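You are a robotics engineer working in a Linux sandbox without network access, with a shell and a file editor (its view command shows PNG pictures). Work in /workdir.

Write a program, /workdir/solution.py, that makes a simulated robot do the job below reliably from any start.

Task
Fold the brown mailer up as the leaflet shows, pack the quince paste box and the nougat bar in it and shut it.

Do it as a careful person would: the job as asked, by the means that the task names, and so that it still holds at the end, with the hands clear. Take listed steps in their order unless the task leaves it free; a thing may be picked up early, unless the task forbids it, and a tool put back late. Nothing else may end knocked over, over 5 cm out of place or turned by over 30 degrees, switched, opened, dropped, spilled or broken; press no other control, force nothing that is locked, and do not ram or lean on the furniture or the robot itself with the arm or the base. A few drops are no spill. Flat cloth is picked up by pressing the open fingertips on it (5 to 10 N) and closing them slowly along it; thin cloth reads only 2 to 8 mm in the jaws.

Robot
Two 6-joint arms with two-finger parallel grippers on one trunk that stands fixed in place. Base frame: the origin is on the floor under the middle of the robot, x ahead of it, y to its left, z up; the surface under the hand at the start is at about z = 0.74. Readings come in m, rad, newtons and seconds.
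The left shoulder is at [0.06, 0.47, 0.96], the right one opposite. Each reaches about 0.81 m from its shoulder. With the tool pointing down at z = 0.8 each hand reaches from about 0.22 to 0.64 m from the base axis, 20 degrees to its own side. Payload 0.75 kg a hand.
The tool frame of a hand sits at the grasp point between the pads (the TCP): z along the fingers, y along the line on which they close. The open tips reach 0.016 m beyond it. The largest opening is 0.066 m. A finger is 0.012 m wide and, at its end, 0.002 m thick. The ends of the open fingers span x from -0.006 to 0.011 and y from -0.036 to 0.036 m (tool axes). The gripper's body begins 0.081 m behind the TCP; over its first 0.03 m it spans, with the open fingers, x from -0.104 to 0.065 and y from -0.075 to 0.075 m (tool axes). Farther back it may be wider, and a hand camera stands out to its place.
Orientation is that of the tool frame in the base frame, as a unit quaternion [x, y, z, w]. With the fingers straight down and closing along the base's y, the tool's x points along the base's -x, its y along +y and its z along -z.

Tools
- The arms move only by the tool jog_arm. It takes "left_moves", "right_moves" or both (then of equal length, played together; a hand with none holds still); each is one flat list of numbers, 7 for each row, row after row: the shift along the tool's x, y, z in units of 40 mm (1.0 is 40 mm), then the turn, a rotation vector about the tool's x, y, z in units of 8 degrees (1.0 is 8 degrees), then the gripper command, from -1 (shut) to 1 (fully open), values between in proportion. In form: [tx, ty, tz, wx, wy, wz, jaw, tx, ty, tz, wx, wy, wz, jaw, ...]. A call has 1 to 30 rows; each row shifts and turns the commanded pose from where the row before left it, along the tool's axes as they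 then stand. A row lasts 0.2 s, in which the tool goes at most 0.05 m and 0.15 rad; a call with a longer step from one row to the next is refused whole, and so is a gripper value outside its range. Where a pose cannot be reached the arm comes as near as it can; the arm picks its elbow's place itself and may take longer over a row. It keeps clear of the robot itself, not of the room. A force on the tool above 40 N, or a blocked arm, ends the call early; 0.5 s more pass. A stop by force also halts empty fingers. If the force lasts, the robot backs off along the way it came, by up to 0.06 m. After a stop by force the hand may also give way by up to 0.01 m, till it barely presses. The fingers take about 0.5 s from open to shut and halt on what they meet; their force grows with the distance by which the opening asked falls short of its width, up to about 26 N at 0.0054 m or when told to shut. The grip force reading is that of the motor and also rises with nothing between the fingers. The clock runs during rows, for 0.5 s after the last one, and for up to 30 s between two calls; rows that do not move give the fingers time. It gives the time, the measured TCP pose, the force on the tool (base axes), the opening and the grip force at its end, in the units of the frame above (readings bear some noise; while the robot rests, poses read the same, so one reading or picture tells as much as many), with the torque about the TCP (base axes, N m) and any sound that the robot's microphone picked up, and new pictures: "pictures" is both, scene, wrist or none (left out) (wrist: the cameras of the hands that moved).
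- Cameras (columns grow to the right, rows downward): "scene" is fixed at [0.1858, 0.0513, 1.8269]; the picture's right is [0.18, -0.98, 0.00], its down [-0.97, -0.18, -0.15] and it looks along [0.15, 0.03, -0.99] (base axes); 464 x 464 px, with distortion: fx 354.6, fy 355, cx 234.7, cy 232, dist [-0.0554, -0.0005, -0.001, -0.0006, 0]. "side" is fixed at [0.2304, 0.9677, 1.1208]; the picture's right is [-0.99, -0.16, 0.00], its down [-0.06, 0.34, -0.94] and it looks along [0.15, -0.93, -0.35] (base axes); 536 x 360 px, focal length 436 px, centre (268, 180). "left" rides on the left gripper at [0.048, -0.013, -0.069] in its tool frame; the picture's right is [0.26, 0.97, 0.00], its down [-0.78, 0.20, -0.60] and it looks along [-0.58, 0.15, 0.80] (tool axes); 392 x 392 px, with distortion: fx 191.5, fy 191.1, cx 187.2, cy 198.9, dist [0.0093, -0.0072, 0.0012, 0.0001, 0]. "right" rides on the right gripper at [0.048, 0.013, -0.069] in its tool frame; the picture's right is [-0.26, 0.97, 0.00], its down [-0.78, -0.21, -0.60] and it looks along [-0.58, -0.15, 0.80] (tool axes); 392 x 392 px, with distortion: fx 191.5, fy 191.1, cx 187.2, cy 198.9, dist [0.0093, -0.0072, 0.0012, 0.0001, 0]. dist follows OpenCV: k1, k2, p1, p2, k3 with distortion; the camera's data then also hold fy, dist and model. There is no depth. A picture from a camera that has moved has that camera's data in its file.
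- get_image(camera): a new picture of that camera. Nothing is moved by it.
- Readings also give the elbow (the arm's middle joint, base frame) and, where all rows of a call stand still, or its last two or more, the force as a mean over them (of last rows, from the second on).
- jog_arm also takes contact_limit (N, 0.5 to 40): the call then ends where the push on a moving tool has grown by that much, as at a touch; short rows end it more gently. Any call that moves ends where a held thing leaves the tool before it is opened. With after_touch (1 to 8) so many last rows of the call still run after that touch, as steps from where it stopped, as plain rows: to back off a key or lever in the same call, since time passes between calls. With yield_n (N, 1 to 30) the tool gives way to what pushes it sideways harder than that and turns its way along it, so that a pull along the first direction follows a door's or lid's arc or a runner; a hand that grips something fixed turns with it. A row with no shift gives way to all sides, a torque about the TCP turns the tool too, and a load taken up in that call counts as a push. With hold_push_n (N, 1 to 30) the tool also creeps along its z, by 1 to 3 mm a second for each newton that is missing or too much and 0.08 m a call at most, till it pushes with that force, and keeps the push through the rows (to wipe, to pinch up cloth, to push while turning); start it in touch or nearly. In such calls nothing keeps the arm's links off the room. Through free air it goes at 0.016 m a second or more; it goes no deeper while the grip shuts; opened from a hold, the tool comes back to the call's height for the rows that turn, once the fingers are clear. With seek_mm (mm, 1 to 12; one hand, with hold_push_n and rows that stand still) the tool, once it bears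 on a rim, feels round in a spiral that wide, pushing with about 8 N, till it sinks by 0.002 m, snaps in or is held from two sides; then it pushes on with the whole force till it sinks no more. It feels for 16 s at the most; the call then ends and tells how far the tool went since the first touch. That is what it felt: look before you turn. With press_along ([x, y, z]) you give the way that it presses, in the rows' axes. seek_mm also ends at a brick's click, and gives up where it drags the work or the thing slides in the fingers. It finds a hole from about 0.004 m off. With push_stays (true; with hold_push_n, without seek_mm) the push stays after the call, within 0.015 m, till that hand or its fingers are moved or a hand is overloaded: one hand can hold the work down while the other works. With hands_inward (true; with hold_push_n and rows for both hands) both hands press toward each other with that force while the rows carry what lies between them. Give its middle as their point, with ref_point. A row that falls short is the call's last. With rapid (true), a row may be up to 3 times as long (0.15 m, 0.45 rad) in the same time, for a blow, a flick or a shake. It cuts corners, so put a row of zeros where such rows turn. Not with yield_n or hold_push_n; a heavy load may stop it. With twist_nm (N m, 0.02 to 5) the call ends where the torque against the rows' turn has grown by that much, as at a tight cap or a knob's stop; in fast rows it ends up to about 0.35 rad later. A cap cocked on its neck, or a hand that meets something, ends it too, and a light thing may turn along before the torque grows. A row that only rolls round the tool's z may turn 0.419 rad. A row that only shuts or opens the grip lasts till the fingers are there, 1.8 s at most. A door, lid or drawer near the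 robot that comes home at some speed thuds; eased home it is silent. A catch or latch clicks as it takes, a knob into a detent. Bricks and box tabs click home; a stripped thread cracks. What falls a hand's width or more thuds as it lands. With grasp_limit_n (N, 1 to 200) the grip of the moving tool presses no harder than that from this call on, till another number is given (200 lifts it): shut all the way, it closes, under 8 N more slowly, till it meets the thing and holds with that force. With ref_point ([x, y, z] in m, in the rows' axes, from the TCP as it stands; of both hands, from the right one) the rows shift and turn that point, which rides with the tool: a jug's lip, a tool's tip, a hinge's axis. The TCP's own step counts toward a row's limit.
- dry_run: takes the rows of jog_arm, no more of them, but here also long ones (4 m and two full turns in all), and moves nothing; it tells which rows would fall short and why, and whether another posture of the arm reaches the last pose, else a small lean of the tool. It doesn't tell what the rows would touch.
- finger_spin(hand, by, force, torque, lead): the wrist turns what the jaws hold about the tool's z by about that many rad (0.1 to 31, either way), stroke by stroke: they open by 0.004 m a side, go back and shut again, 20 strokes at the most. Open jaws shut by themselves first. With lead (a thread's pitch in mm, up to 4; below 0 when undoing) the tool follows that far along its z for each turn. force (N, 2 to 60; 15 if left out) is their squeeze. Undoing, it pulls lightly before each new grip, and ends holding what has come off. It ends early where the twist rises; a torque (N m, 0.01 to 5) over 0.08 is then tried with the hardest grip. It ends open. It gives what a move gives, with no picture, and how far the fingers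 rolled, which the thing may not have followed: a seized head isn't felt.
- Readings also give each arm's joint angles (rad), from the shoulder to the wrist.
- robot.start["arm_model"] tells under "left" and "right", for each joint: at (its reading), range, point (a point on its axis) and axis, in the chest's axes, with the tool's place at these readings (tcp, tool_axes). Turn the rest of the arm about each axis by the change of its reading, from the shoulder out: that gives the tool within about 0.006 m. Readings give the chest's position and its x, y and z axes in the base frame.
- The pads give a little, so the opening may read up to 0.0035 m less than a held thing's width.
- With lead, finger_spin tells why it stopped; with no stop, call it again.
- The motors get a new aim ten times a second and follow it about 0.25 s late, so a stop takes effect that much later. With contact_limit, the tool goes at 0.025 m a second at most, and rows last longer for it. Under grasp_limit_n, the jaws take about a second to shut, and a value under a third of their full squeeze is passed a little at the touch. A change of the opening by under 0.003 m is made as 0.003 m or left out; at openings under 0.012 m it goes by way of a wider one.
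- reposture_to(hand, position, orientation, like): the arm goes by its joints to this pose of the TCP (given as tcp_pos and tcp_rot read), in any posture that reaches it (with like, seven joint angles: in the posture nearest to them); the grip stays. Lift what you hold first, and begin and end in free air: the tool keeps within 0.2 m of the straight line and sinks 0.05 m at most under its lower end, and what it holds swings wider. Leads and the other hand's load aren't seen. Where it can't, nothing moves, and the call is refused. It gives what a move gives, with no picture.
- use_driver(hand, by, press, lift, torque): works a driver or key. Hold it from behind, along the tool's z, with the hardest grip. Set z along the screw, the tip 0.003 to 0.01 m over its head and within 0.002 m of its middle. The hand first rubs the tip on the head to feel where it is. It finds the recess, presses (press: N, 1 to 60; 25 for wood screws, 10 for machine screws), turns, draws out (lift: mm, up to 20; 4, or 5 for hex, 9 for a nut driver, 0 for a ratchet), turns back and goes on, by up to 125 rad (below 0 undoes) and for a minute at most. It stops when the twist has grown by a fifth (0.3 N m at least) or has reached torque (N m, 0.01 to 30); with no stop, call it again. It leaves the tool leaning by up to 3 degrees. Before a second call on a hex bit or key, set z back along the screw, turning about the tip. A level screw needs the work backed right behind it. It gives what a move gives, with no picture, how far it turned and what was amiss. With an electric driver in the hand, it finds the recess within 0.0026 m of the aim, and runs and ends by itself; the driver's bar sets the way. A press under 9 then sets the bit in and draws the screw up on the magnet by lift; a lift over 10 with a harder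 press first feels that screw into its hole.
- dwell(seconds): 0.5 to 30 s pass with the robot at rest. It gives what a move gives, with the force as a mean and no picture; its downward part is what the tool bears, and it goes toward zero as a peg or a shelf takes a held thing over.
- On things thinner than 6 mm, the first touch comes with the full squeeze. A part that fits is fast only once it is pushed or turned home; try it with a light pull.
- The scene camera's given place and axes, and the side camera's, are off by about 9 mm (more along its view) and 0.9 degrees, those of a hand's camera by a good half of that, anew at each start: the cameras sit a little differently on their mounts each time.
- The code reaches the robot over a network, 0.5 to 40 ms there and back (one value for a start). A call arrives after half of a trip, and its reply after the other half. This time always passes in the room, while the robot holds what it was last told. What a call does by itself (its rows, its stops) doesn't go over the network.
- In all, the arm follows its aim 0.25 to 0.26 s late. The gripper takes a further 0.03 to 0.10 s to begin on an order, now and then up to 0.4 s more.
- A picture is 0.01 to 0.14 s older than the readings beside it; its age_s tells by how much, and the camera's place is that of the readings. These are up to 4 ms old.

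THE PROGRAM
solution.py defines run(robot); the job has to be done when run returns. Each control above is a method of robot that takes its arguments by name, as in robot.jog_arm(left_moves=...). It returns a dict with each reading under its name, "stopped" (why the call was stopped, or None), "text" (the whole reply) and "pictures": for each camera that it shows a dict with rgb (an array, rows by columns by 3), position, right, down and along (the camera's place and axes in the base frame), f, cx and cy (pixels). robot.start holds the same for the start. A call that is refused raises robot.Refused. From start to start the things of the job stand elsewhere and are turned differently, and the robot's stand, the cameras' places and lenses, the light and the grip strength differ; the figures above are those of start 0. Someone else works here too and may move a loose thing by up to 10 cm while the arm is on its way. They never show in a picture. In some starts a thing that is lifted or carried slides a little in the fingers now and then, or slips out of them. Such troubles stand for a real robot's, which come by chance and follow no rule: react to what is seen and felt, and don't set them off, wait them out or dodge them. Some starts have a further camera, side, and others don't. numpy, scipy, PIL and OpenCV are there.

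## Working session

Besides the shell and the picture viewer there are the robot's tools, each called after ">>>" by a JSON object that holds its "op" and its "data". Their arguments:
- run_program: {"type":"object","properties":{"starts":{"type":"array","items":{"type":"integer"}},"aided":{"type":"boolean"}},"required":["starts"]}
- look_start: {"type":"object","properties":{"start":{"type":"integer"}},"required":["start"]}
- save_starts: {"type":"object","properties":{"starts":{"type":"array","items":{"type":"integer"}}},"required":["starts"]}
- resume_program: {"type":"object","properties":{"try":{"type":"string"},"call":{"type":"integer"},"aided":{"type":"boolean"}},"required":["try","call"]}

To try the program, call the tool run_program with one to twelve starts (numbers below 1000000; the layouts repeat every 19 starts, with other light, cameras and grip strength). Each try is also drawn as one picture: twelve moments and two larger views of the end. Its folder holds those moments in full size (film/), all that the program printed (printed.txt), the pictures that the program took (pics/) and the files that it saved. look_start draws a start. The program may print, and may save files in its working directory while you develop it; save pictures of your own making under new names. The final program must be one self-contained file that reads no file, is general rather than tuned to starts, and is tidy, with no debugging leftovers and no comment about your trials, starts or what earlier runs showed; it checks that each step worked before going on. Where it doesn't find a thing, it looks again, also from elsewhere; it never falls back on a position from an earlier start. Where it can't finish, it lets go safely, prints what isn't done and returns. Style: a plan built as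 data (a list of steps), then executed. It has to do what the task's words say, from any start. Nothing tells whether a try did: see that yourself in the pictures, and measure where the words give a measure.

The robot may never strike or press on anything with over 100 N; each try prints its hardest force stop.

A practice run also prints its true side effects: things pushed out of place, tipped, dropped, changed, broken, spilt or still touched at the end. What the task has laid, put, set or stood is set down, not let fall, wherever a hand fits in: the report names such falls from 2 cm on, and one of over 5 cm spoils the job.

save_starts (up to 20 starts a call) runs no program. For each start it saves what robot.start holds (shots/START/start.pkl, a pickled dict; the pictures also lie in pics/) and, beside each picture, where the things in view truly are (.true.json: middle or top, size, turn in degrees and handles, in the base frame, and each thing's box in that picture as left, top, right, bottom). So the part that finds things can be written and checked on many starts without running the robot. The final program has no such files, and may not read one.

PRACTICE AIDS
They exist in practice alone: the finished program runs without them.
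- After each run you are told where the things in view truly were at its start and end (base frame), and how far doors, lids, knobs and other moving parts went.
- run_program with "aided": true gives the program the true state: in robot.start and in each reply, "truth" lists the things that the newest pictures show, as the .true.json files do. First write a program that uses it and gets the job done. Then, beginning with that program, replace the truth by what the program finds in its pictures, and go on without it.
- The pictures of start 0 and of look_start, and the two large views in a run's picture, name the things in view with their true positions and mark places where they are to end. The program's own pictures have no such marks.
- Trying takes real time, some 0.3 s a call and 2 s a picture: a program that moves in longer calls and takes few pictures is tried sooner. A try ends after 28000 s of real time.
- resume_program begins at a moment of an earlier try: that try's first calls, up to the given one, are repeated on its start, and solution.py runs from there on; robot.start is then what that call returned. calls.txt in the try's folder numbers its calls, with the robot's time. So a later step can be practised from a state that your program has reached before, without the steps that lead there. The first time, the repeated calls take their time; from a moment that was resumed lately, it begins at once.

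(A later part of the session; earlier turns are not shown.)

```bash
cd /workdir && cat src/p4.py
```

```text
# ---------------------------------------------------------------------------------------------
# The job's state, and the hands as the actions see them

LOOKOUT = Way(vec(50, 215, 215), lean(-90, 27, -90), OPEN)
FAR_LOOKOUT = Way(vec(20, 300, 260), lean(-90, 35, -90), OPEN)


class Hand:
    """One arm, addressed in the mailer's frame, or in its mirror image if mirror is -1."""

    def __init__(self, job, side, mirror=1):
        self.job, self.arms, self.arm = job, job.arms, job.arms.arm[side]
        self.flip = np.diag([1.0, mirror, 1])

    def placed(self, ways):
        origin, axes = floor_frame(self.job.pose)
        axes = axes @ self.flip
        return {self.arm: [Way(origin + axes @ way.point, axes @ way.axes @ self.flip, way.gap, axes @ way.force)
                           for way in ways]}

    def goal(self):
        origin, axes = floor_frame(self.job.pose)
        axes = axes @ self.flip
        return (self.arm.goal[0] - origin) @ axes, axes.T @ self.arm.goal[1] @ self.flip

    def move(self, ways, **options):
        self.arms.move(self.placed(ways), **options)

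    def follow(self, ways, **options):
        """Go from waypoint to waypoint with the jaws in step with the arm, which is slower than
        they are. Give up if the fingers get stuck on something."""
        for way in ways:
            (point, axes), gap = self.goal(), self.arm.gap
            count, spin = max(1, int(abs(way.gap - gap) / 4)), rotvec(axes.T @ way.axes)
            parts = [Way(point + (way.point - point) * part, axes @ cv2.Rodrigues(spin * part)[0],
                         gap + (way.gap - gap) * (part - 1 / count), way.force)
                     for part in np.arange(1, count + 1) / count]
            self.move((parts if count > 1 else [way]) + [way], **options)
            if np.linalg.norm(self.arm.fingertips(self.arm.joints)[0] - self.arm.goal[0]) > 14:
                raise Trouble('the fingers are stuck')

    def travel(self, *ways):
        self.arms.travel(self.placed(ways))

    def hold(self, point, axes, gap, force, above=150 * Z):
        """Come down on a point and keep pressing on it. The joints' friction keeps up the force
        when the motors then ease off to stay clear of the force limit."""
        self.travel(Way(point + above, axes, gap))
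        self.move([Way(point + 12 * above / above[2], axes)])
        forces = (NO_FORCE, force[2] * Z / 2, force[2] * Z, force)
        self.move([Way(point + 2 * Z, axes, gap, each) for each in forces], step=5)
        if self.arm.fingertips(self.arm.joints)[0][2] < self.arm.goal[0][2] - 11:
            raise Trouble('the holding hand has missed its place')
        if self.arm.load > 27:
            self.move([Way(point + 2 * Z, axes, gap, force + (self.arm.load - 26) * Z)])

    def lift_off(self, above=150 * Z):
        point, axes = self.goal()
        self.move([Way(point, axes, None, -12 * Z)]
                  + [Way(point + shift, axes) for shift in (Z, 12 * above / above[2], above)])

    def pinch(self, point, axes):
        self.move([Way(point, axes, gap) for gap in (22, 8, 0, 0, 0)])


class Job:
    """What is known of the work: the mailer's pose and crease angles, and where the goods lie."""

    def __init__(self, robot):
        self.robot, self.arms = robot, Arms(robot)
        self.pose, self.angles, self.scene = None, dict.fromkeys(list(PANELS)[1:], 0.0), None
        self.goods, self.clicked = {}, set()

    def hands(self, side):
        """The hand on that side and the other one, both in the frame where that side is left."""
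        return Hand(self, side, side), Hand(self, -side, side)

    def for_both(self, ways):
        """These waypoints for the left hand, and their mirror image for the right."""
        return {**Hand(self, 1).placed(ways), **Hand(self, -1, -1).placed(ways)}

    def near_side(self):
        """The side of the hand that has the shorter reach to the lid."""
        return 1 if self.pose[1] + 12 * self.pose[2] >= 0 else -1

    def chain(self):
        """The measured angles of the back wall, the lid and the tuck flap."""
        return {name: self.angles[name] for name in ('back', 'lid', 'tuck')}

    def roll(self, side):
        """How far the three creases of a side wall are bent in all."""
        return sum(self.angles[name, side] for name in ('outer', 'top', 'inner'))

    def standing(self, side):
        """Whether a side wall stays rolled in, which it does only with its tabs in their slots."""
        return self.angles['outer', side] > 80 and self.roll(side) > 250

    def back_off(self):
        """Stop pressing, let go of any card and draw both hands back along their fingers."""
        for arm in self.arms.arm.values():
            for _ in range(2):
                point, axes = arm.goal
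                gap = min(arm.width + 14, OPEN) if arm.width > 1 else 0
                away = np.clip((TABLE + 190 - point[2]) / max(-axes[2, 2], 0.1), 0, 120)
                back = point - away * axes[:, 2]
                try:
                    self.arms.move({arm: [Way(point, axes, gap)] * 3 + [Way(back, axes)]}, step=15, grasp_limit_n=200)
                    self.arms.travel({arm: [Way(vec(*back[:2], max(back[2], TABLE + 190)), axes)]})
                    break
                except Trouble:
                    continue

    def park(self, lookout=LOOKOUT):
        self.arms.travel(self.for_both([lookout]))
        for arm in self.arms.arm.values():
            self.arms.settle(arm)

    def scene_view(self):
        return View(self.robot.get_image(camera='scene')['pictures']['scene'], self.scene)

    def measure(self, arm, good, spot):
        return measure_good(self.arms.view(arm), good, spot)

    def look(self, expected):
        """Measure the mailer from both hands and from above. `expected` names the creases that
        have just been worked on, with the angles at which they should now rest."""
        settled = [name for name, angle in self.angles.items()
                   if angle == 0 or name[0] in ('outer', 'top', 'inner', 'front ear', 'back ear') and self.standing(name[1])]
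        for lookout in (LOOKOUT, FAR_LOOKOUT):
            self.park(lookout)
            views = [self.arms.view(arm) for arm in self.arms.arm.values()] + [self.scene_view()]
            state = track(views, self.pose, self.angles, expected, settled)
            if state:
                self.pose, self.angles = state
                return
        raise Trouble('the mailer is nowhere to be seen')


# ---------------------------------------------------------------------------------------------
# Actions: getting ready

# Poses from which the hands' cameras see the flat blank: place, then the arguments of lean.
SURVEY = [(90, 170, 90, -180, 30, -165), (-20, 250, 140, -60, 55, 0), (-30, 130, 120, 0, 30, -180),
          (110, 210, 90, 60, 30, -120), (100, 150, 100, 0, 55, -120), (100, 140, 100, -120, 65, -15),
          (-30, 75, 120, -150, 60, 60), (0, 240, 130, -90, 65, -195), (10, 120, 80, 0, 30, 15),
          (120, 90, 70, -120, 15, 105)]
TABLE_MIDDLE = vec(330, 20, 0)


def calibrate(job, _):
    """Find the flat blank, and use its outline to measure the errors of the arms and cameras."""
    arms = list(job.arms.arm.values())
    job.pose, job.scene = TABLE_MIDDLE, None
    for arm in arms:
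        arm.errors = np.zeros(18)
        job.arms.settle(arm)
    job.park()
    views = [job.scene_view()] + [job.arms.view(arm) for arm in arms]
    guess = np.median([match_blank(view, TABLE_MIDDLE, 200, [1])[0] for view in views], axis=0)
    job.pose = vec(330, np.clip(guess[1] / 2, -50, 50), 0)
    shots = []
    for x, y, z, *attitude in SURVEY:
        ways = {}
        for side in SIDES.values():
            hand, way = Hand(job, side, side), Way(vec(x, y, z), lean(*attitude), OPEN)
            aside = vec(50, 240, 150)
            ways.update(hand.placed([Way(aside, hand.goal()[1]), Way(aside, way.axes), way, way]))
        job.arms.travel(ways)
        shots += [(arm, arm.joints, job.arms.view(arm)) for arm in arms]
    errors, job.pose = measure_arms(arms, shots, guess)
    for arm in arms:
        arm.errors = errors[arm]
        arm.goal = arm.fingertips(arm.aim)
    job.park()
    scene, state = job.scene_view(), track(list(map(job.arms.view, arms)), job.pose, job.angles, {}, job.angles)
    if not state or abs(state[0] - job.pose).max() > 6:
        raise Trouble('the blank is no longer where it was')
    roughly = seek_blank(scene, job.pose, [1])
    sighting = sight_blank(scene, job.pose, roughly, (3, 2, 2))
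    job.scene = sighting.camera if sighting else roughly


def flat_place(job):
    """Where both hands reach the lid of the flat blank."""
    return vec(324, np.clip(job.pose[1], -15, 15))


def folding_place(job):
    """Where both hands reach all walls, and a hand fits between the robot and the front wall."""
    return vec(376, np.clip(job.pose[1], -15, 15))


def packing_place(_):
    """Where both hands reach into the mailer while they lean away from its walls."""
    return vec(362, 20)


def drag(job, place):
    """Press two fingertips on the mailer's floor and slide it to a place. It turns only while it
    slides, so it goes by a detour if it lies askew. The fingertips creep, so they go a bit farther."""
    hand, _ = job.hands(1 if job.pose[1] >= 0 else -1)
    hand.hold(vec(45 if job.angles['back'] < 8 else -5, 0, 0), OVER_FLOOR, OPEN, -17 * Z)
    start, axes = hand.arm.goal
    shift = 1.06 * vec(*(place(job) - job.pose[:2]), 0)
    detour = np.clip(8 * (abs(job.pose[2]) - 5), 0, 40) * hand.arm.side * Y
    ways, point = [], start
    for part, aside in ((0.5, detour), (1, 0)):
        goal = start + part * shift + aside
        pull = 9.5 * (goal - point) / (np.linalg.norm(goal - point) + 1) - 17 * Z
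        ways += [Way(point, axes, OPEN, pull)]
        point, axes = goal, turn(Z, -0.7 * job.pose[2]) @ axes
        ways += [Way(point, axes, OPEN, pull)]
    job.arms.move({hand.arm: ways + [ways[-1], ways[-1]._replace(force=-15 * Z)]}, step=10, sweep=2)
    job.pose = vec(*place(job), job.pose[2] / 2)
    hand.lift_off()


# ---------------------------------------------------------------------------------------------
# Actions: the front and back walls

PINCH = facing(Y, 90)          # takes a panel by its faces from the left
OVER_FLOOR = lean(0, 0, 179)   # with the bulky side of the hand away from the lid
BETWEEN_WALLS = lean(90, 8, -90)


def pry(hand, hinge, outward, radius, profile, finger=1):
    """Raise a flap that lies flat. One fingertip, pressed to the table, pushes on the flap's cut
    edge and carries it up by friction. The profile's rows give the flap's angle, the push toward
    the crease, the hand's tilt and the lifting force."""
    angles, pushes, tilts, lifts = np.array(profile, float).T
    edge, push = hinge + outward * radius, -pushes[0] * outward

    def tip(point, force=NO_FORCE, tilt=tilts[0]):
        return by_finger(point, facing(outward, tilt, finger), finger, OPEN, force)

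    def carry(angle):
        along, across = slope(outward, angle), slope(outward, angle + 90)
        force = across * np.interp(angle, angles, lifts) - along * np.interp(angle, angles, pushes)
        return tip(hinge + along * (radius - 1), force, np.interp(angle, angles, tilts))

    hand.travel(tip(edge + 10 * outward + 150 * Z))
    hand.move([tip(edge + 10 * outward + 90 * Z), tip(edge + 8 * outward + 12 * Z)])
    hand.move([tip(edge + 5 * outward + 4 * Z), tip(edge + 5 * outward, -2 * Z), tip(edge + 4 * outward - Z, -8 * Z),
               tip(edge - Z, -4 * (Z + outward)), tip(edge - outward - Z, -min(pushes[0], 10) * outward - 4 * Z)]
              + [tip(edge - outward - Z, push - down * Z) for down in (13, 22, 22, 13, 5)], step=3)
    hand.move([carry(angle) for angle in np.linspace(0, angles[-1], int(angles[-1] / 5) + 1)]
              + [carry(angles[-1])] * 5, step=50)
    rest = slope(outward, 0.4 * angles[-1])
    hand.move([carry(angles[-1])._replace(force=NO_FORCE), carry(0.7 * angles[-1])._replace(force=NO_FORCE),
               tip(hinge + rest * (radius + 6)), tip(hinge + rest * (radius + 15) + 10 * Z)], step=8)
    hand.move([tip(hinge + rest * (radius + 15) + 130 * Z)])


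def hold_lid(hand):
    hand.hold(vec(175, -55, 3), lean(75, 30, 75), OPEN, vec(0, 6, -24))


def pry_wing(job, side):
    work, other = job.hands(side)
    hold_lid(other)
    pry(work, vec(182, 82, 0), Y, 52.4, [(0, 14, 5, 0), (17, 14, 5, 1.5), (35, 14, 5, 2.2)])
    other.lift_off()


def raised_side(job):
    return max(SIDES.values(), key=lambda side: job.angles['wing', side])


def lift_back_wall(job, _):
    """Scoop up the raised wing, take it between the fingers and lift lid and back wall with it."""
    work, other = job.hands(raised_side(job))
    if job.angles['back'] < 8:
        hold_lid(other)
        hinge, axes, along = vec(182, 82, 1.5), facing(Y, 42), slope(Y, 48)

        def tip(point, gap=OPEN):
            return by_finger(point, axes, 1, gap)

        work.travel(tip(vec(182, 150, 120)))
        work.move([tip(vec(182, 150, 25)), tip(vec(182, 145, 6))], step=15)
        work.move([tip(vec(182, 140, 1.5)), tip(vec(182, 122, 1.5))]
                  + [tip(hinge + 52 * slope(Y, a) - 15 * along - 1.5 * slope(Y, a + 90)) for a in (20, 30, 40, 48)]
                  + [tip(hinge + r * along - 2 * slope(Y, 138), gap) for r, gap in ((37, 43), (15, 23))], step=5)
        work.pinch(hinge + 15 * along, axes)
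        other.lift_off(40 * Z)
        other.travel(Way(vec(-15, -30, 60), OVER_FLOOR))
        other.hold(vec(-15, -15, 0), OVER_FLOOR, OPEN, -26 * Z, above=40 * Z)
    else:
        other.hold(vec(-15, -15, 0), OVER_FLOOR, OPEN, -26 * Z)
        grip_lid(work, job.chain(), 182, 97)

    def grip(back, lid, wing, y=97, gap=0):
        return Way(*on_panel(('wing', 1), {'back': back, 'lid': lid, ('wing', 1): wing}, vec(182, y, 1.5), PINCH), gap)

    path = ((15, -8, 45), (35, -15, 35), (60, -20, 18), (80, -20, 5), (102, -20, 0))
    work.move([grip(*each) for each in path if each[0] > job.angles['back']], step=8, sweep=4.5)
    job.arms.wait(8)
    work.move([grip(80, -12, 0), grip(54, -3, 0)], step=8, sweep=4.5)
    work.move([grip(54, -3, 0, y, 33) for y in (97, 97, 180)], step=20)
    other.lift_off()


def grip_lid(hand, angles, x, y):
    """Come in from the side over the wing and pinch the lid."""
    hand.travel(Way(*on_panel('lid', angles, vec(x, 190, 5), PINCH), OPEN))
    hand.move([Way(*on_panel('lid', angles, vec(x, each, 1.5), PINCH)) for each in (170, y)], step=20)
    hand.pinch(*on_panel('lid', angles, vec(x, y, 1.5), PINCH))


def hold_for_front(hand):
    hand.hold(vec(32, -60, 0), lean(90, 32, -90), 0, vec(-8, 0, -26))


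def pry_front_wall(job, side):
    work, other = job.hands(side)
    hold_for_front(other)
    pry(work, vec(-56.5, -25, 0), -X, 61.3, [(0, 18, 5, 0), (17, 18, 5, 2.4), (52, 18, 5, 4.5)], finger=-1)
    other.lift_off()


def front_finger(angle, gap, force):
< truncated lines 322-334 >
...0, 35, 150), start.axes, -1, OPEN))
    work.move([by_finger(point, start.axes, -1, OPEN) for point in (vec(-130, 35, 30), vec(-124, 35, 8))], step=15)
    work.move([front_finger(angle, np.interp(angle, [60, 120], [OPEN, 33]),
                            np.interp(angle, [22, 60, 75, 80, 148], [0.8, 5, 5.8, 7.6, 12.6]))
               for angle in (22, *range(30, 141, 10), 148)], step=6)
    job.arms.wait(11)
    ways = [front_finger(angle, 33 if angle > 110 else OPEN, max(0, angle - 90) / 6) for angle in range(135, 74, -15)]
    work.move(ways + [ways[-1]._replace(point=ways[-1].point + vec(-5, 0, 100))], step=10)
    other.lift_off()


def lid_grip(back, lid, forward=0, up=0, y=66, gap=0):
    return Way(*on_panel('lid', {'back': back, 'lid': lid}, vec(185, y, 1.5), PINCH), gap, vec(forward, 0, up))


def fold_back_wall(job, side):
    """Bend the back wall far past upright by way of the lid, which is bent backward meanwhile."""
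    work, other = job.hands(side)
    other.hold(vec(-10, -5, 0), OVER_FLOOR, OPEN, vec(5, 0, -26))
    grip_lid(work, job.chain(), 185, 66)
    path = ((52, -15, -10, -10), (68, -38, -8, -8), (82, -54, -8, -8), (96, -64, -8, -9), (108, -70, -7, -10))
    work.move([lid_grip(*each) for each in path if each[0] > job.angles['back'] + 3], step=5, sweep=3)
    other.lift_off(80 * Z)
    other.move([Way(vec(-45, -40, 120), OVER_FLOOR), Way(vec(-45, -200, 150), OVER_FLOOR)])
    for each in ((130, -72, -4, -16), (146, -76, -2, -22), (158, -80, -2, -26)):
        work.move([lid_grip(*each)], step=5, sweep=3)
    job.arms.wait(12)
    path = ((140, -74, -2, -15), (128, -66, -3, -10), (108, -56, -2, -4), (92, -46))
    work.move([lid_grip(*each) for each in path], step=8, sweep=4.5)
    work.move([lid_grip(92, -46, y=y, gap=43) for y in (66, 66, 66, 180)], step=20)


def ear_finger(end, angle):
    """The shut fingers holding the ear of the front (end -1) or back (end 1) wall at an angle."""
    along = turn(Z, end * angle) @ Y
    across, yaw = end * np.cross(Z, along), np.interp(angle, [0, 80], [0, 22 if end > 0 else -6])
    point = vec(end * 60 + 1.5, 90, 18) + 40 * along - across * np.interp(angle, [0, 60, 90], [10, 6, 5])
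    return Way(point, lean(yaw - 90, 40, yaw - 90), 0, across * np.interp(angle, [0, 17, 134], [0, 1.2, 5]))


def fold_ears(job, side):
    """The open hand that holds the floor also keeps the two walls from leaning in."""
    work, other = job.hands(side)
    other.hold(vec(0, -45, 0), BETWEEN_WALLS, OPEN, -20 * Z)
    for name, end, start in (('front ear', -1, vec(-102, 120, 17)), ('back ear', 1, vec(126, 113, 17))):
        if job.angles[name, side] < EAR_IN:
            axes = ear_finger(end, 0).axes
            work.travel(Way(start + vec(0, 90, 45), axes, 0))
            work.move([Way(start + vec(0, 35, 5), axes), Way(start, axes)], step=20)
            work.move([ear_finger(end, angle) for angle in (*range(-20, 121, 20), 134)], step=8)
            job.arms.wait(10)
            ways = [ear_finger(end, angle)._replace(force=NO_FORCE) for angle in (110, 85, 62)]
            work.move(ways + [ways[-1]._replace(point=ways[-1].point + vec(0, 80, 45))], step=15)
    other.lift_off()


def hold_between_walls(hand):
    hand.hold(vec(0, -37, 0), lean(90, 13, -90), 14, vec(0, 5, -26))


def square_walls(job, side):
    """Within some ten degrees a crease stays where it is put: set both walls upright."""
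    work, other = job.hands(side)
    hold_between_walls(other)
    if job.angles['front'] < UPRIGHT:
        axes = turn(X, -20) @ facing(-X, 8, -1)

        def behind(angle, rise=0):
            point = vec(-56.5, 50, 1.5 + rise) + 48 * slope(-X, angle) - 1.5 * slope(-X, angle + 90)
            return by_finger(point, axes, -1, 43)

        work.travel(behind(58, 120))
        work.move([behind(58)])
        work.move([behind(88.5)] * 2, step=6)
        work.move([behind(75), behind(75, 120)])
    if job.angles['back'] < UPRIGHT:
        work.travel(LOOKOUT)
        grip_lid(work, job.chain(), 185, 72)
        work.move([lid_grip(88, -46, -2, -2, y=72)] * 2, step=5, sweep=3)
        work.move([lid_grip(88, -46, y=y, gap=43) for y in (72, 72, 72, 180)], step=20)
    other.lift_off()


# ---------------------------------------------------------------------------------------------
# Actions: the side walls

def pry_side_wall(job, side):
    """The hand first tilts about its inner fingertip, which keeps the outer wall down."""
    work, other = job.hands(side)
    hold_between_walls(other)
    pry(work, vec(0, 159.5, 0), Y, 62.1, [(0, 7, 4.5, 0), (10, 9.5, -5.5, 0.4), (20, 12, -5.5, 0.8),
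                                          (30, 12, -5.5, 1.2), (45, 12, -0.5, 1.6), (60, 8, 4.5, 1.9)])
    other.lift_off()


def on_inner_wall(outer, top, inner, lever):
    return on_panel(('inner', 1), {('outer', 1): outer, ('top', 1): top, ('inner', 1): inner}, (163 + lever) * Y)


def raising_finger(outer, top, inner, lever, tilt, gap, push):
    """The inner fingertip under the inner wall, `lever` from its crease. While the wall is low, it
    is the finger's flank that bears on the wall's edge."""
    axes, flank, angle = facing(Y, tilt), 118 - tilt, outer + top + inner
    end, frame = on_inner_wall(outer, top, inner, 58.6)
    room = (end[2] - 3) / slope(Y, flank)[2] if angle < flank else np.inf
    point = end - slope(Y, max(angle, flank)) * min(58.6 - lever, room)
    return by_finger(point + axes[:, 1] * np.interp(angle + tilt, [180, 225], [2, 0]), axes, -1, gap, push * frame[:, 2])


def curling_finger(top, inner, lever, gap, push, pull=0):
    """The outer fingertip against the upright outer wall, the inner one on the inner wall, where
    it pushes on the wall and pulls along it."""
    point, frame = on_inner_wall(90, top, inner, lever)
    force = frame @ vec(0, pull, push)
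    force[1] = min(force[1], 0) - 3
    tilt = np.degrees(np.arccos(min((95 - point[1]) / gap, 1)))
    return by_finger(point + 1.5 * Y, facing(Y, tilt), -1, gap, force)


# The crease at the top of the outer wall is stiffer than that of the inner wall. It bends only
# under a fingertip that starts close to it and keeps sliding away from it.
RAISING = [(0, 1, 23, 39, 40, 0, 0), (6, 4, 31, 39, 41, 0, 1), (13, 7, 38, 39, 42, 0, 2), (24, 10, 43, 39, 46, 0, 2),
           (40, 10, 42, 40, 52, 30, 3), (58, 10, 42, 41, 57, 58, 4), (76, 10, 42, 41, 57, 60, 4)]
CLOSING_IN = [(8, 38, 41, 60, 2), (6, 36, 24, 44, 1), (6, 34, 9, 26, 1)]
CURLING = [(5, 38, 3, 22, 3), (18, 38, 4.5, 22, 10, 7), (45, 40, 7, 22, 11, 8), (70, 42, 10.5, 22, 9, 7),
           (100, 44, 16, 22, 8, 4)]
CURLING_AGAIN = [(30, 75, 4, 18, 2), (38, 85, 4, 14, 8, 6), (55, 85, 6, 14, 12, 10), (70, 85, 9, 14, 12, 10),
                 (88, 80, 12, 14, 12, 10)]
TUCKING = [(97, 58, 26, 22, 6), (92, 72, 35, 22, 3)]


def squeeze_roll(hand):
    """Squeeze the inner wall upright, then push it down till its tabs click. The tabs drag on the
    floor on their way to the slots, so the hand rises as it shuts."""
    def astride(gap, z, up=0):
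        return by_finger(vec(0, 95, z), facing(Y, max(0, gap - 16) / 3), 1, gap, up * Z)

    down = lean(0, 0, 0)
    for _ in range(3):
        hand.follow([astride(25, 28), astride(29, 18)], step=5)
        hand.move([astride(gap, 25 - gap / 4, 5) for gap in (25, 25, 21, 21, 17, 17, 13, 13)]
                  + [Way(vec(0, 90, 23), down, 0, 5 * Z)] * 5)
        if hand.arm.width < 12:
            break
        hand.move([astride(28, 22)] * 3)
        hand.follow([astride(42, 40)], step=5)
    else:
        raise Trouble('the inner wall does not come upright')
    for force in (0, 10, 17, 23, 29, 34):
        if 'click' not in hand.arms.heard and hand.arm.load < 31:
            hand.move([Way(vec(0, 90, 12), down, 0, -force * Z)] * 2, step=6)
    hand.move([Way(vec(0, 90, 15), down, 0)] * 2)
    hand.move([Way(vec(0, 89, 18), down, 33)] * 3 + [Way(vec(0, 89, 120), down)], step=15)


def roll_side_wall(job, side):
    """Raise the outer wall, roll the inner wall over the ears and squeeze the two together. Then
    press on the roll to seat it."""
    work, other = job.hands(side)
    hold_between_walls(other)
    job.arms.heard = ''
    if job.roll(side) < 230:
        start, creased = raising_finger(*RAISING[0]), job.roll(side) > 110
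        work.travel(start._replace(point=start.point + vec(0, 35, 80)))
        work.move([start._replace(point=start.point + vec(0, 25, 4))])
        work.follow([raising_finger(*each) for each in RAISING], step=6, sweep=4)
        work.follow([curling_finger(*each) for each in CLOSING_IN + (CURLING_AGAIN if creased else CURLING)],
                    step=6, sweep=4)
        job.arms.wait(10)
        work.follow([curling_finger(*each) for each in TUCKING], step=6, sweep=4)
    else:
        work.travel(by_finger(vec(0, 100, 120), lean(0, 0, 0), 1, 40))
        work.move([by_finger(vec(0, 100, 28), lean(0, 0, 0), 1, 40)], step=15)
    squeeze_roll(work)
    other.lift_off()
    other.travel(Way(vec(0, -200, 200), BETWEEN_WALLS))
    across = lean(0, 0, 90)
    work.travel(Way(vec(0, 88, 120), across, 60))
    job.arms.settle(work.arm)
    work.move([Way(vec(0, 88, 75), across)], step=15)
    work.move([Way(vec(0, 88, 66), across, 60, -force * Z) for force in (0, 8, 16, 24, 24, 24, 10, 0)], step=4)
    work.move([Way(vec(0, 88, 150), across)])
    if 'click' in job.arms.heard:
        job.clicked.add(side)


# ---------------------------------------------------------------------------------------------
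# Actions: the lid

def raise_wing(job, side):
    """Take the wing between the fingers and turn it up."""
    work, other = job.hands(side)
    chain, start = job.chain(), job.angles['wing', side]

    def grip(wing, y, gap):
        point, axes = vec(180 + (y - 107) * 0.466, y, 1.5), turn(Z, -25) @ PINCH
        return Way(*on_panel(('wing', 1), {**chain, ('wing', 1): wing}, point, axes), gap)

    other.hold(vec(-5, -20, 0), lean(60, 8, 180), 0, vec(0, 3, -24))
    work.travel(grip(start, 185, 43))
    work.move([grip(start, 107, 43)], step=20)
    work.pinch(*grip(start, 107, 0)[:2])
    work.move([grip(wing, 107, 0) for wing in (20, 35, 50, 65, 80, 95) if wing > start], sweep=4.5)
    job.arms.wait(8)
    work.move([grip(75, 107, 0), grip(56, 107, 0)], sweep=4.5)
    work.move([grip(56, 107, 23)] * 3 + [grip(56, 165, 23)], step=15)
    other.lift_off()


def fold_wings(job, _):
    """With one finger behind the lid, each hand pushes its wing over and squeezes it nearly flat.
    The two pushes cancel, so the mailer stays where it is."""
    def astride(y, gap, force=0):
        return by_finger(*on_panel('lid', job.chain(), vec(182, y, -1.5), PINCH), 1, gap, -force * Y)

    path = ((120, 31, 0), (105, 34, 2), (95, 39, 3), (84, 42, 5), (70, 40, 6), (60, 36, 6), (55, 31, 6), (53, 25, 5),
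            (51, 20, 4), (50, 15, 3))
    job.arms.travel(job.for_both([astride(175, 31)]))
    job.arms.move(job.for_both([astride(*each) for each in path for _ in range(3)]), step=6)
    job.arms.wait(11)
    job.arms.move(job.for_both([astride(50, gap) for gap in (25, 35, 45, 55, 64, 64, 64)] + [astride(175, 64)]), step=15)


OFF_SIDE_WALL = vec(0, -35, 50)


def hold_by_side_wall(hand):
    """The edges of the open fingers lie across the side wall's narrow top, clear of the lid's wing.
    They first nudge the wall, so that its place is known from the hand's own."""
    axes, touch, nudge = lean(90, 72, 90), vec(-15, -97.7, 54), 4.5 * Y
    hand.travel(Way(touch - 10 * Y + OFF_SIDE_WALL, axes, 30))
    hand.move([Way(touch - 10 * Y, axes)])
    hand.move([Way(touch + nudge, axes)] * 2, step=4)
    hand.job.pose = hand.job.pose + floor_frame(hand.job.pose)[1] @ hand.flip @ nudge
    hand.move([Way(touch + shift, axes) for shift in (-7 * Y, vec(0, -7, 26))], step=10)
    hand.hold(vec(-15, -88.7, 69.7), axes, 30, -18 * Z, vec(0, -3, 12))


def crease_tuck(job, side):
    """Take the tuck flap from the side, bend it as far as the wing allows and carry the lid forward."""
    work, other = job.hands(side)
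    back, lid, tuck = job.chain().values()

    def grip(lid, tuck, y=63, gap=0):
        angles = {'back': back, 'lid': lid, 'tuck': tuck}
        return Way(*on_panel('tuck', angles, vec(266, y, 1.5), PINCH @ turn(Z, 180)), gap)

    hold_by_side_wall(other)
    work.travel(grip(lid, tuck, 160, 33))
    work.move([grip(lid, tuck, 63, 33)], step=20)
    work.pinch(*grip(lid, tuck)[:2])
    work.move([grip(*each) for each in np.linspace((lid, tuck), (10, 103), 9)], step=10, sweep=4.5)
    job.arms.wait(10)
    work.move([grip(*each) for each in np.linspace((10, 103), (46, 84), 4)], step=10, sweep=4.5)
    job.arms.wait(6)
    work.move([grip(30, 72), grip(10, 61)], step=10, sweep=4.5)
    work.move([grip(10, 61, y, 22) for y in (63, 63, 63, 170)], step=15)
    other.lift_off(OFF_SIDE_WALL)


def shutting_axes(tilt):
    """The hand closes from front to back, and leans to its own side."""
    return turn(-Y, tilt) @ turn(X, -26) @ lean(0, 0, -90)


def on_shutting_lid(panel, lid, tuck, x):
    return on_panel(panel, {'back': 90, 'lid': lid, 'tuck': tuck}, vec(x, -30, 0))


def astride_tuck(lid, tuck, push, gap=45):
    """The front finger on the tuck flap, with the hand tilted so that the rear finger meets the lid."""
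    point, frame = on_shutting_lid('tuck', lid, tuck, 263)
    crease, top = on_shutting_lid('lid', lid, tuck, 229)
    tilt = max(0, lid - np.degrees(np.arccos(min(1, ((point - crease) @ top[:, 2] + 1) / gap))))
    axes = shutting_axes(tilt)
    return by_finger(point + 2.6 * slope(-X, 90 - tilt), axes, -np.sign(axes[0, 1]), gap, push * frame[:, 2])


def pressing_lid(lid, tilt, gap, push):
    """The rear finger on the lid."""
    (point, frame), axes = on_shutting_lid('lid', lid, 0, 184), shutting_axes(tilt)
    return by_finger(point + 2.6 * Z, axes, np.sign(axes[0, 1]), gap, push * frame[:, 2])


STEERING = [(22, 68, 1), (32, 77, 2), (39, 90, 4), (44, 104, 5), (48, 114, 6), (55, 115, 6), (61, 114, 6),
            (66, 111, 6), (69, 108, 6)]
PRESSING = [(71, 20, 52, 4), (78, 10, 60, 5), (85, 3, 64, 6), (90, 0, 64, 10)]


def shut_lid(job, side):
    """The fingers, astride the crease, steer the tuck flap in behind the front wall. The rear one
    then presses the lid down."""
    work, other = job.hands(side)
    lid, tuck = min(job.angles['lid'], 55), min(job.angles['tuck'], 75)
    hold_by_side_wall(other)
    start = astride_tuck(lid - 7, tuck - 4, 0)
    work.travel(start._replace(point=start.point + vec(-10, 190, 30)))
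    work.move([start._replace(point=start.point + 20 * Z)])
    work.follow([start] + [astride_tuck(*each) for each in STEERING if each[0] > lid - 7 or each[1] > 85]
                + [pressing_lid(*each) for each in PRESSING], step=6, sweep=3.5)
    job.arms.wait(12)
    point, axes = work.goal()
    work.move([Way(point + shift, axes) for shift in (0 * Z, 30 * Z, vec(0, 100, 100))], step=10)
    other.lift_off(OFF_SIDE_WALL)
```

```bash
cd /workdir && cat src/p5.py
```

```text
# ---------------------------------------------------------------------------------------------
# Actions: the goods

def grip_axes(arm, point, yaw, tilt=0):
    """Of the two ways to grip across a direction, the one that twists the wrist least."""
    def twist(axes):
        try:
            return abs(arm.solve(point, axes)[5])
        except Trouble:
            return np.inf
    return min((lean(0, tilt, yaw + half) for half in (0, 180)), key=twist)


def find_good(job, good):
    """Look for a good where it was last seen, then from other places. Returns the arm that saw it."""
    x, y, _ = job.pose
    spots = [vec(370, y + good.side * 380), vec(360, y + good.side * 220), vec(x, y), vec(470, y + good.side * 300),
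             vec(290, y + good.side * 300), vec(360, y + good.side * 540), vec(360, y - good.side * 300)]
    if good in job.goods:
        spots.insert(0, job.goods.pop(good).middle[:2])
    for spot in spots:
        arm = job.arms.arm[good.side if good.side * (spot[1] - y) > -60 else -good.side]
        way = Way(vec(*spot, TABLE + 200) + vec(35, arm.side * 60, 0), lean(-90 * arm.side, 17, 0), OPEN)
        try:
            job.arms.travel({arm: [way, way]})
        except Trouble:
            continue
        place = job.measure(arm, good, spot)
        if place:
            job.goods[good] = place
            return arm
        job.park()
    raise Trouble(f'the {good.name} is nowhere to be seen')


def holds(arm, size):
    return abs(arm.width - size[1]) < 5


def take(job, arm, good):
    """Grip a good across its width. It is measured again on the way down, in case it was moved."""
    for height in (130, 50, 50, 50):
        place = job.goods[good]
        axes = grip_axes(arm, place.middle, place.yaw)
        job.arms.travel({arm: [Way(place.middle + height * Z, axes, OPEN)] * 2})
        now = job.measure(arm, good, place.middle[:2])
        if now is None:
            raise Trouble(f'the {good.name} is no longer there')
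        job.goods[good] = now
        if height == 50 and np.linalg.norm(now.middle - place.middle) < 6:
            break
    axes = grip_axes(arm, now.middle, now.yaw)
    job.arms.travel({arm: [Way(now.middle + 45 * Z, axes)]})
    job.arms.move({arm: [Way(now.middle, axes)]}, step=12)
    job.arms.move({arm: [Way(now.middle, axes, 0)] * 8}, resumes=0, grasp_limit_n=20)
    if not holds(arm, now.size):
        put(job, arm, OPEN)
        raise Trouble(f'the {good.name} is not in the fingers')


def put(job, arm, gap):
    """Open the fingers and draw them out."""
    point, axes = arm.goal
    job.arms.move({arm: [Way(point, axes, gap)] * 5}, grasp_limit_n=200)
    job.arms.move({arm: [Way(point - back * axes[:, 2], axes) for back in (20, 100)]}, step=20)


def crowding(job, good):
    """How far a good reaches into the room that the hands need beside the mailer."""
    if good not in job.goods:
        return np.inf
    middle, yaw, size = job.goods[good]
    half = (size[0] * abs(np.sin(np.radians(yaw))) + size[1] * abs(np.cos(np.radians(yaw)))) / 2
    return 292 + half - good.side * (middle[1] - folding_place(job)[1])


def make_room(job, good):
    arm = find_good(job, good)
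    if crowding(job, good) > 0:
        take(job, arm, good)
        point, axes = arm.goal
        shift = good.side * (crowding(job, good) + 25) * Y
        job.arms.move({arm: [Way(point + each, axes) for each in (8 * Z, shift + 8 * Z, shift + Z)]},
                      step=15, resumes=0)
        put(job, arm, OPEN)
        job.goods[good] = job.goods[good]._replace(middle=point + shift)
        find_good(job, good)


def footprint(job, good):
    """Where a good lies in the mailer's frame, and how far it reaches from there in x and y."""
    (middle, yaw, size), (origin, frame) = job.goods[good], floor_frame(job.pose)
    return (middle - origin) @ frame, abs(turn(Z, yaw - job.pose[2])) @ size / 2


def is_packed(job, good):
    return good in job.goods and (abs(footprint(job, good)[0]) < (42, 45, 48)).all()


def free_slot(job, good):
    """Where to release a good: along the front or back wall, or else on top of the other one.
    Returns the place in the mailer's frame, and the tilt that leans the hand away from the wall."""
    _, width, height = job.goods[good].size
    others = [footprint(job, other) for other in job.goods if other != good and is_packed(job, other)]
    for end in (1, -1):
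        if all(abs(end * good.slot - middle[0]) > half[0] + width / 2 - 2 for middle, half in others):
            return vec(end * good.slot, 0, 12 + height / 2), end * good.tilt
    middle, half = others[0]
    return vec(np.clip(middle[0], -15, 15), 0, middle[2] + half[2] + 5 + height / 2), 0


def pack(job, good):
    """Carry a good over the side wall and lay it in. If that fails, it goes back where it was."""
    arm = find_good(job, good)
    if is_packed(job, good):
        return
    take(job, arm, good)
    (point, axes), size = arm.goal, job.goods[good].size
    (origin, frame), (slot, tilt) = floor_frame(job.pose), free_slot(job, good)
    slot, height = origin + frame @ slot, max(point[2] + 25, TABLE + 110)
    lifted = Way(vec(*point[:2], height), axes)
    try:
        laid = frame @ grip_axes(arm, slot, 90, tilt)
        job.arms.move({arm: [lifted]}, step=20, resumes=0)
        job.arms.move({arm: arm.route([Way(origin + frame @ vec(-10, arm.side * 160, 115), laid),
                                       Way(slot - 85 * laid[:, 2], laid)])}, step=25, resumes=0)
        if not holds(arm, size):
            raise Trouble(f'the {good.name} has slipped out of the fingers')
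        job.arms.move({arm: [Way(slot, laid)]}, step=12, resumes=0)
    except Trouble:
        job.arms.wait(1)
        if holds(arm, size):
            job.arms.travel({arm: [Way(vec(*arm.goal[0][:2], height), arm.goal[1]), lifted]})
            job.arms.move({arm: [Way(point + Z, axes)]}, step=12)
        else:
            job.goods[good] = job.goods[good]._replace(middle=arm.goal[0])
        raise
    put(job, arm, size[1] + 6)
    job.goods[good] = Place(slot, job.pose[2] + 90, size)
    find_good(job, good)


# ---------------------------------------------------------------------------------------------
# The plan

EAR_IN, UPRIGHT, TRIES = 83, 85, 4
LEFT, RIGHT, NEAR = 1, -1, 'near'

# action and lack are called with the job and the subject; lack tells how much is missing of the
# step's result. After two attempts a lack of `slack` is accepted. rests gives the angles at which
# the creases that the action works on should come to rest. The steps in `needs` are checked, and
# repeated if need be, before each attempt.
Step = namedtuple('Step', 'name action subject lack slack rests needs', defaults=(0, {}, ()))


def crease(name, side):
    return name if name in PANELS else (name, side)


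def short_of(least):
    """By how many degrees the named creases are bent too little."""
    return lambda job, side: max(angle - job.angles[crease(name, side)] for name, angle in least.items())


def astray(job, place):
    return max(abs(job.pose[:2] - place(job)).max() - 8, 2 * (abs(job.pose[2]) - 6))


def wings_flat(job, _):
    return min(7 - job.angles['wing', raised_side(job)], 8 - job.angles['back'])


def wings_out(job, _):
    return 89 - min(job.angles['wing', side] for side in (LEFT, RIGHT))


def walls_leaning(job, side):
    return 0 if job.standing(LEFT) or job.standing(RIGHT) else short_of({'front': UPRIGHT, 'back': UPRIGHT})(job, side)


def flap_flat(job, side):
    return 17 - job.roll(side)


def wall_loose(job, side):
    return (side not in job.clicked) + 2 * (not job.standing(side))


def lid_ajar(job, _):
    return 175 - job.angles['back'] - job.angles['lid']


def unpacked(job, good):
    return not is_packed(job, good)


ROOM = [Step('make room beside the mailer', make_room, good, crowding) for good in (QUINCE, NOUGAT)]
TO_FLAT_PLACE, TO_FOLDING_PLACE, TO_PACKING_PLACE = (
    Step('slide the mailer into place', drag, place, astray, 4) for place in (flat_place, folding_place, packing_place))
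WING_RAISED = Step('raise a wing', pry_wing, NEAR, wings_flat, 1, {'wing': 11}, [TO_FLAT_PLACE])
FRONT_RAISED = Step('raise the front wall', pry_front_wall, NEAR, short_of({'front': 19}), 4, {'front': 26},
                    [TO_FOLDING_PLACE])
EARS_IN = {side: Step('fold the ears in', fold_ears, side, short_of({'front ear': EAR_IN, 'back ear': EAR_IN}), 7,
                      {'front ear': 89, 'back ear': 89}, [TO_FOLDING_PLACE]) for side in (LEFT, RIGHT)}
WALLS_UPRIGHT = Step('set the walls upright', square_walls, NEAR, walls_leaning, 6, {'front': 88, 'back': 88})
SIDE_RAISED = {side: Step('raise a side wall', pry_side_wall, side, flap_flat, 3, {'inner': 23},
                          [TO_FOLDING_PLACE]) for side in (LEFT, RIGHT)}
WINGS_IN = Step('fold the wings in', fold_wings, None, wings_out, 6, {'wings': 97})
TUCK_CREASED = Step('fold the tuck flap', crease_tuck, LEFT, short_of({'lid': -12, 'tuck': 50}), 8,
                    {'lid': 5, 'tuck': 59})

PLAN = [
    Step('find the flat mailer', calibrate, None, lambda job, _: job.scene is None),
    *ROOM,
    Step('lift the back wall', lift_back_wall, None, short_of({'back': 34}), 6, {'back': 47, 'lid': 0},
         [TO_FLAT_PLACE, WING_RAISED]),
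    Step('fold the front wall up', fold_front_wall, NEAR, short_of({'front': 83}), 4, {'front': 90, 'front ears': -25},
         [TO_FOLDING_PLACE, FRONT_RAISED]),
    Step('fold the back wall up', fold_back_wall, NEAR, short_of({'back': 84}), 4,
         {'back': 92, 'lid': -48, 'back ears': -44}, [TO_FOLDING_PLACE]),
    *EARS_IN.values(),
    *[Step('roll a side wall in', roll_side_wall, side, wall_loose, 1,
           {'outer': 90, 'top': 90, 'inner': 90, 'front ear': 90, 'back ear': 90},
           [TO_FOLDING_PLACE, EARS_IN[side], WALLS_UPRIGHT, SIDE_RAISED[side]]) for side in (LEFT, RIGHT)],
    *[Step('turn a wing up', raise_wing, side, short_of({'wing': 44}), 8, {'wing': 56}, [TO_FOLDING_PLACE])
      for side in (LEFT, RIGHT)],
    WINGS_IN,
    Step('pack the quince paste box', pack, QUINCE, unpacked, needs=[TO_PACKING_PLACE]),
    Step('pack the nougat bar', pack, NOUGAT, unpacked),
    TUCK_CREASED,
    Step('shut the lid', shut_lid, LEFT, lid_ajar, 0, {'lid': 91, 'tuck': 88}, [WINGS_IN, TUCK_CREASED]),
]


def carry_out(job, step):
    """Repeat a step's action till its result is seen."""
    attempts = 0
    while step.lack(job, step.subject) > (step.slack if attempts >= 2 else 0):
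        if attempts == TRIES:
            raise Trouble(f'{TRIES} attempts to {step.name} have failed')
        attempts += 1
        for need in step.needs:
            carry_out(job, need)
        subject = job.near_side() if step.subject == NEAR else step.subject
        try:
            step.action(job, subject)
        except Trouble as trouble:
            print(f'{step.name}: {trouble}')
            job.back_off()
        if job.scene is not None:
            job.look({crease(name.rstrip('s'), side): angle for name, angle in step.rests.items()
                      for side in ((LEFT, RIGHT) if name.endswith('s') else [subject])})


def run(robot):
    job = Job(robot)
    for index, step in enumerate(PLAN):
        try:
            carry_out(job, step)
        except Trouble as trouble:
            job.back_off()
            print(f'Stopped: {trouble}. Not done: ' + '; '.join(each.name for each in PLAN[index:]))
            return
    print('The mailer is folded, packed and shut.')
```

```bash
cd /workdir && cat src/p1.py
```

```text
"""Fold the brown mailer, pack the quince paste box and the nougat bar in it and shut it.

The job is the list PLAN at the end of this file. Each step has an action and a test. After every
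action the cameras measure the mailer's place and the angles of its creases, and the step is
repeated if its test fails.

Lengths are in mm, forces in N, joint angles in rad and all other angles in degrees. The mailer's
frame has its origin on the table under the middle of its floor, with x toward the lid. Actions
are written for the left side and mirrored for the right.
"""
from collections import namedtuple
from copy import copy

import cv2
import numpy as np
from scipy.ndimage import map_coordinates, shift as shifted, uniform_filter1d
from scipy.optimize import least_squares
from scipy.spatial.transform import Rotation


class Trouble(Exception):
    """An action could not be carried through."""


# ---------------------------------------------------------------------------------------------
# Geometry

X, Y, Z = np.eye(3)
NO_FORCE = np.zeros(3)
TABLE = 740.0

# A waypoint: the point between the fingertips, the tool's axes, the opening of the jaws (None
# keeps it) and the force that the fingertips are to exert.
Way = namedtuple('Way', 'point axes gap force', defaults=(None, NO_FORCE))


def vec(*values):
    return np.array(values, float)


def turn(axis, degrees):
    return cv2.Rodrigues(np.radians(degrees) * np.asarray(axis, float))[0]


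def rotvec(matrix):
    return Rotation.from_matrix(matrix).as_rotvec()


def slope(direction, degrees):
    """The level unit vector `direction`, raised by an angle."""
    return direction * np.cos(np.radians(degrees)) + Z * np.sin(np.radians(degrees))


def lean(azimuth, tilt, roll):
    """Tool axes: fingers down, rolled about the vertical, then tilted to point toward azimuth."""
    return turn(turn(Z, azimuth) @ -Y, tilt) @ turn(Z, roll) @ np.diag([-1.0, 1, -1])


def facing(outward, tilt, finger=1):
    """Tool axes that close along `outward`, tilted inward, with that finger on the outside."""
    z, y = -slope(outward, 90 - tilt), finger * slope(outward, -tilt)
    return np.c_[np.cross(y, z), y, z]


def by_finger(point, axes, finger, gap, force=NO_FORCE):
    """The waypoint that puts the tip of one finger (+1 or -1 along the tool's y) at a point."""
    return Way(point - axes[:, 1] * finger * gap / 2, axes, gap, force)


# ---------------------------------------------------------------------------------------------
# The arms

SIDES = {'left': 1, 'right': -1}
OPEN = 66.0


class Arm:
    """One arm: its kinematics, its measured errors, and the commands that offset its softness."""

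    LIMITS = np.array([[-3.054, -1.815, 0.035, -3.054, -1.833, -3.054],
                       [3.054, 1.222, 3.107, 3.054, 2.199, 3.054]])
    UPPER, FORE, HAND = vec(59.55, 0, 300), 300.0, 199.7
    TIP = vec(3.5, 0, 13.7)
    STIFFNESS = vec(185, 280, 240, 100, 120, 60)
    SAG = np.radians([0, -0.181, -0.116, -0.5, -0.3, 0])
    FRICTION = np.radians([0.17, 0.45, 0.52, 0.22, 0.285, 0.22])
    LOADED_FRICTION = np.radians([0, 0.103, 0, 0, 0, 0])
    # Spread of the errors: camera place and turn, joint offsets, base place and turn.
    ERROR_SPREAD = np.r_[[4] * 3, [0.01] * 3, [0.03] * 6, [6] * 3, [0.01] * 3]

    def __init__(self, name, reply):
        self.name, self.side = name, SIDES[name]
        self.shoulder = vec(60, 470 * self.side, 960)
        self.errors = np.zeros(18)
        self.read(reply)
        place, axes = camera_pose(reply['pictures'][name])
        _, _, tcp, tool = self.chain(self.joints)
        self.mount = (place - tcp) @ tool, tool.T @ axes
        self.gap = OPEN
        self.trend = np.zeros(6)
        self.stay()

    def read(self, reply):
        tcp = 1000 * np.array(reply[self.name + '_tcp_pos'])
        self.joints = self.inverse(tcp, Rotation.from_quat(reply[self.name + '_tcp_rot']).as_matrix())
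        if self.joints is None:
            self.joints = np.delete(reply[self.name + '_joint angles'], 2)
        self.width = 1000 * reply[self.name + '_grip_width']
        self.load = np.linalg.norm(reply[self.name + '_contact_force'])

    def chain(self, q):
        """Points and axes of the joints, the TCP and the tool's axes at joint angles q."""
        spin, q = -self.side * Z, np.degrees(q)
        base = turn(spin, q[0])
        upper = base @ turn(Y, q[1])
        fore = upper @ turn(Y, q[2])
        rolled = fore @ turn(spin, q[3])
        hand = rolled @ turn(Y, q[4])
        elbow = self.shoulder + upper @ self.UPPER
        wrist = elbow + fore[:, 2] * self.FORE
        points = np.repeat([self.shoulder, elbow, wrist], 2, axis=0)
        axes = np.array([spin, base[:, 1], base[:, 1], fore @ spin, rolled[:, 1], hand @ spin])
        return points, axes, wrist + hand[:, 2] * self.HAND, hand @ turn(spin, q[5])

    def inverse(self, tcp, tool):
        wrist = tcp - tool[:, 2] * self.HAND - self.shoulder
        a, b, d = np.linalg.norm(self.UPPER), self.FORE, np.linalg.norm(wrist)
        if d >= a + b:
            return None
        heading, tilt = np.arctan2(wrist[1], wrist[0]), np.arccos(wrist[2] / d)
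        upper = tilt - np.arccos((a * a + d * d - b * b) / (2 * a * d)) - np.arcsin(self.UPPER[0] / a)
        fore = tilt + np.arccos((b * b + d * d - a * a) / (2 * b * d))
        rest = (turn(Z, np.degrees(heading)) @ turn(Y, np.degrees(fore))).T @ tool
        return vec(-self.side * heading, upper, fore - upper,
                   -self.side * np.arctan2(rest[1, 2], rest[0, 2]), np.arccos(np.clip(rest[2, 2], -1, 1)),
                   -self.side * np.arctan2(rest[2, 1], -rest[2, 0]))

    def true_tool(self, q, errors):
        _, _, tcp, tool = self.chain(q + errors[6:12])
        foot, twist = self.shoulder - 160 * Z, cv2.Rodrigues(errors[15:])[0]
        return foot + twist @ (tcp - foot) + errors[12:15], twist @ tool

    def camera(self, q, errors):
        tcp, tool = self.true_tool(q, errors)
        return tcp + tool @ (self.mount[0] + errors[:3]), tool @ cv2.Rodrigues(errors[3:6])[0] @ self.mount[1]

    def fingertips(self, q):
        tcp, tool = self.true_tool(q, self.errors)
        return tcp + tool @ self.TIP, tool

    def solve(self, point, axes):
        """The joint readings at which the fingertips truly have this pose."""
        foot, twist = self.shoulder - 160 * Z, cv2.Rodrigues(self.errors[15:])[0]
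        q = self.inverse(foot + (point - axes @ self.TIP - self.errors[12:15] - foot) @ twist, twist.T @ axes)
        if q is not None:
            q = q - self.errors[6:12]
            if (q > self.LIMITS[0] + 0.01).all() and (q < self.LIMITS[1] - 0.01).all():
                return q
        raise Trouble(f'the {self.name} hand cannot reach its place')

    def command_for(self, q, force, trend):
        """The TCP command that holds joint angles q against weight, friction and a force."""
        points, axes, tcp, tool = self.chain(q)
        masses = ((7.84, points[0:4].mean(0), 2), (7.84, points[2:6].mean(0), 4),
                  (8.82, points[4] + tool @ vec(-10, 0, 90), 6))
        weight = np.zeros(6)
        for newtons, centre, joints in masses:
            weight[:joints] -= newtons * np.cross(axes, centre - points)[:joints, 2] / 1000
        load = np.cross(axes, tcp + tool @ self.TIP - points) @ force / 1000
        friction = trend * (self.FRICTION + self.LOADED_FRICTION * abs(weight))
        return self.chain(q + self.SAG * weight + friction + load / self.STIFFNESS)[2:]

    def stay(self):
        """Take the place where the arm has come to rest as its goal."""
        self.aim, self.force = self.joints, np.zeros(3)
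        self.goal = self.fingertips(self.joints)
        self.command = self.command_for(self.joints, self.force, 0)

    def stages(self, ways, step, sweep):
        """Joint angles, force and opening on the way through the waypoints, step and sweep apart."""
        stages, (point, axes), force, gap = [], self.goal, self.force, self.gap
        for way in ways:
            shift, spin = way.point - point, rotvec(axes.T @ way.axes)
            count = max(1, int(np.ceil(max(np.linalg.norm(shift) / step,
                                           np.degrees(np.linalg.norm(spin)) / sweep) - 1e-6)))
            gap = gap if way.gap is None else way.gap
            for part in np.arange(1, count + 1) / count:
                q = self.solve(point + shift * part, axes @ cv2.Rodrigues(spin * part)[0])
                stages.append((q, force + (way.force - force) * part, gap))
            point, axes, force = way.point, way.axes, way.force
        return stages

    def rows(self, stages):
        """Take the last stage as the goal, and return the rows for jog_arm that lead there."""
        self.goal, (_, self.force, self.gap) = self.fingertips(stages[-1][0]), stages[-1]
        rows = []
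        for q, force, gap in stages:
            self.trend = np.clip(self.trend + np.degrees(q - self.aim) / 0.1, -1, 1)
            (start, tool), self.aim = self.command, q
            self.command = self.command_for(q, force, self.trend)
            shift, spin = self.command[0] - start, rotvec(tool.T @ self.command[1])
            count = max(1, int(np.ceil(max(np.linalg.norm(shift) / 49, np.linalg.norm(spin) / 0.148))))
            for _ in range(count):
                rows.append([*(shift @ tool / count / 40), *(np.degrees(spin) / count / 8), 2 * gap / OPEN - 1])
                tool = tool @ cv2.Rodrigues(spin / count)[0]
        return rows

    def route(self, ways):
        """Waypoints in straight lines, with the wrist's joints turning evenly on the way."""
        route, point, start = [], self.goal[0], self.aim
        for way in ways:
            end = self.solve(way.point, way.axes)
            count = 1 + int(max(np.linalg.norm(way.point - point) / 34, abs(end - start).max() / 0.11))
            for part in np.arange(1, count + 1) / count:
                axes = self.fingertips(start + (end - start) * part)[1]
                route.append(way._replace(point=point + (way.point - point) * part, axes=axes))
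            point, start = way.point, end
        return route


class Arms:
    """Both arms, moved through waypoints in the base frame."""

    def __init__(self, robot):
        self.robot = robot
        self.arm = {side: Arm(name, robot.start) for name, side in SIDES.items()}
        self.heard = ''

    def call(self, tool, **arguments):
        try:
            reply = getattr(self.robot, tool)(**arguments)
        except self.robot.Refused as refusal:
            raise Trouble(f'{tool} was refused: {refusal}') from None
        for arm in self.arm.values():
            arm.read(reply)
        self.heard += str(reply.get('heard') or '')
        return reply

    def move(self, ways, step=30, sweep=7.5, resumes=3, **options):
        """Lead each arm in `ways` through its waypoints. A held card that snaps away in the
        fingers ends the call; so many times, both arms then go on to their goals."""
        stages = {arm: arm.stages(ways[arm], step, sweep) for arm in ways}
        rows = {arm: arm.rows(stages[arm]) for arm in ways}
        goals = {arm: [Way(*arm.goal, arm.gap, arm.force)] * 2 for arm in self.arm.values()}
        count = max(map(len, rows.values()))
        for arm in rows:
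            rows[arm] += [[0] * 6 + rows[arm][-1][6:]] * (count - len(rows[arm]))
        for first in range(0, count, 30):
            moves = {arm.name + '_moves': np.ravel(rows[arm][first:first + 30]).tolist() for arm in rows}
            reply = self.call('jog_arm', pictures='none', **moves, **options)
            if reply['stopped'] or 'out of reach' in reply['text']:
                for arm in self.arm.values() if reply['stopped'] else ways:
                    arm.stay()
                if resumes and 'held thing' in str(reply['stopped']):
                    return self.move(goals, step, sweep, resumes - 1)
                raise Trouble(reply['stopped'] or 'a hand fell short of its place')

    def travel(self, ways):
        self.move({arm: arm.route(ways[arm]) for arm in ways}, step=45, sweep=10)

    def settle(self, arm):
        """Send the command as a whole pose, so that the robot's and this program's agree."""
        tcp, tool = arm.command
        self.call('reposture_to', hand=arm.name, position=(tcp / 1000).tolist(),
                  orientation=Rotation.from_matrix(tool).as_quat().tolist(),
                  like=np.insert(arm.aim, 2, 0).tolist())

    def wait(self, seconds):
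        self.call('dwell', seconds=seconds)

    def view(self, arm):
        picture = self.robot.get_image(camera=arm.name)['pictures'][arm.name]
        return View(picture, arm.camera(arm.joints, arm.errors))
```

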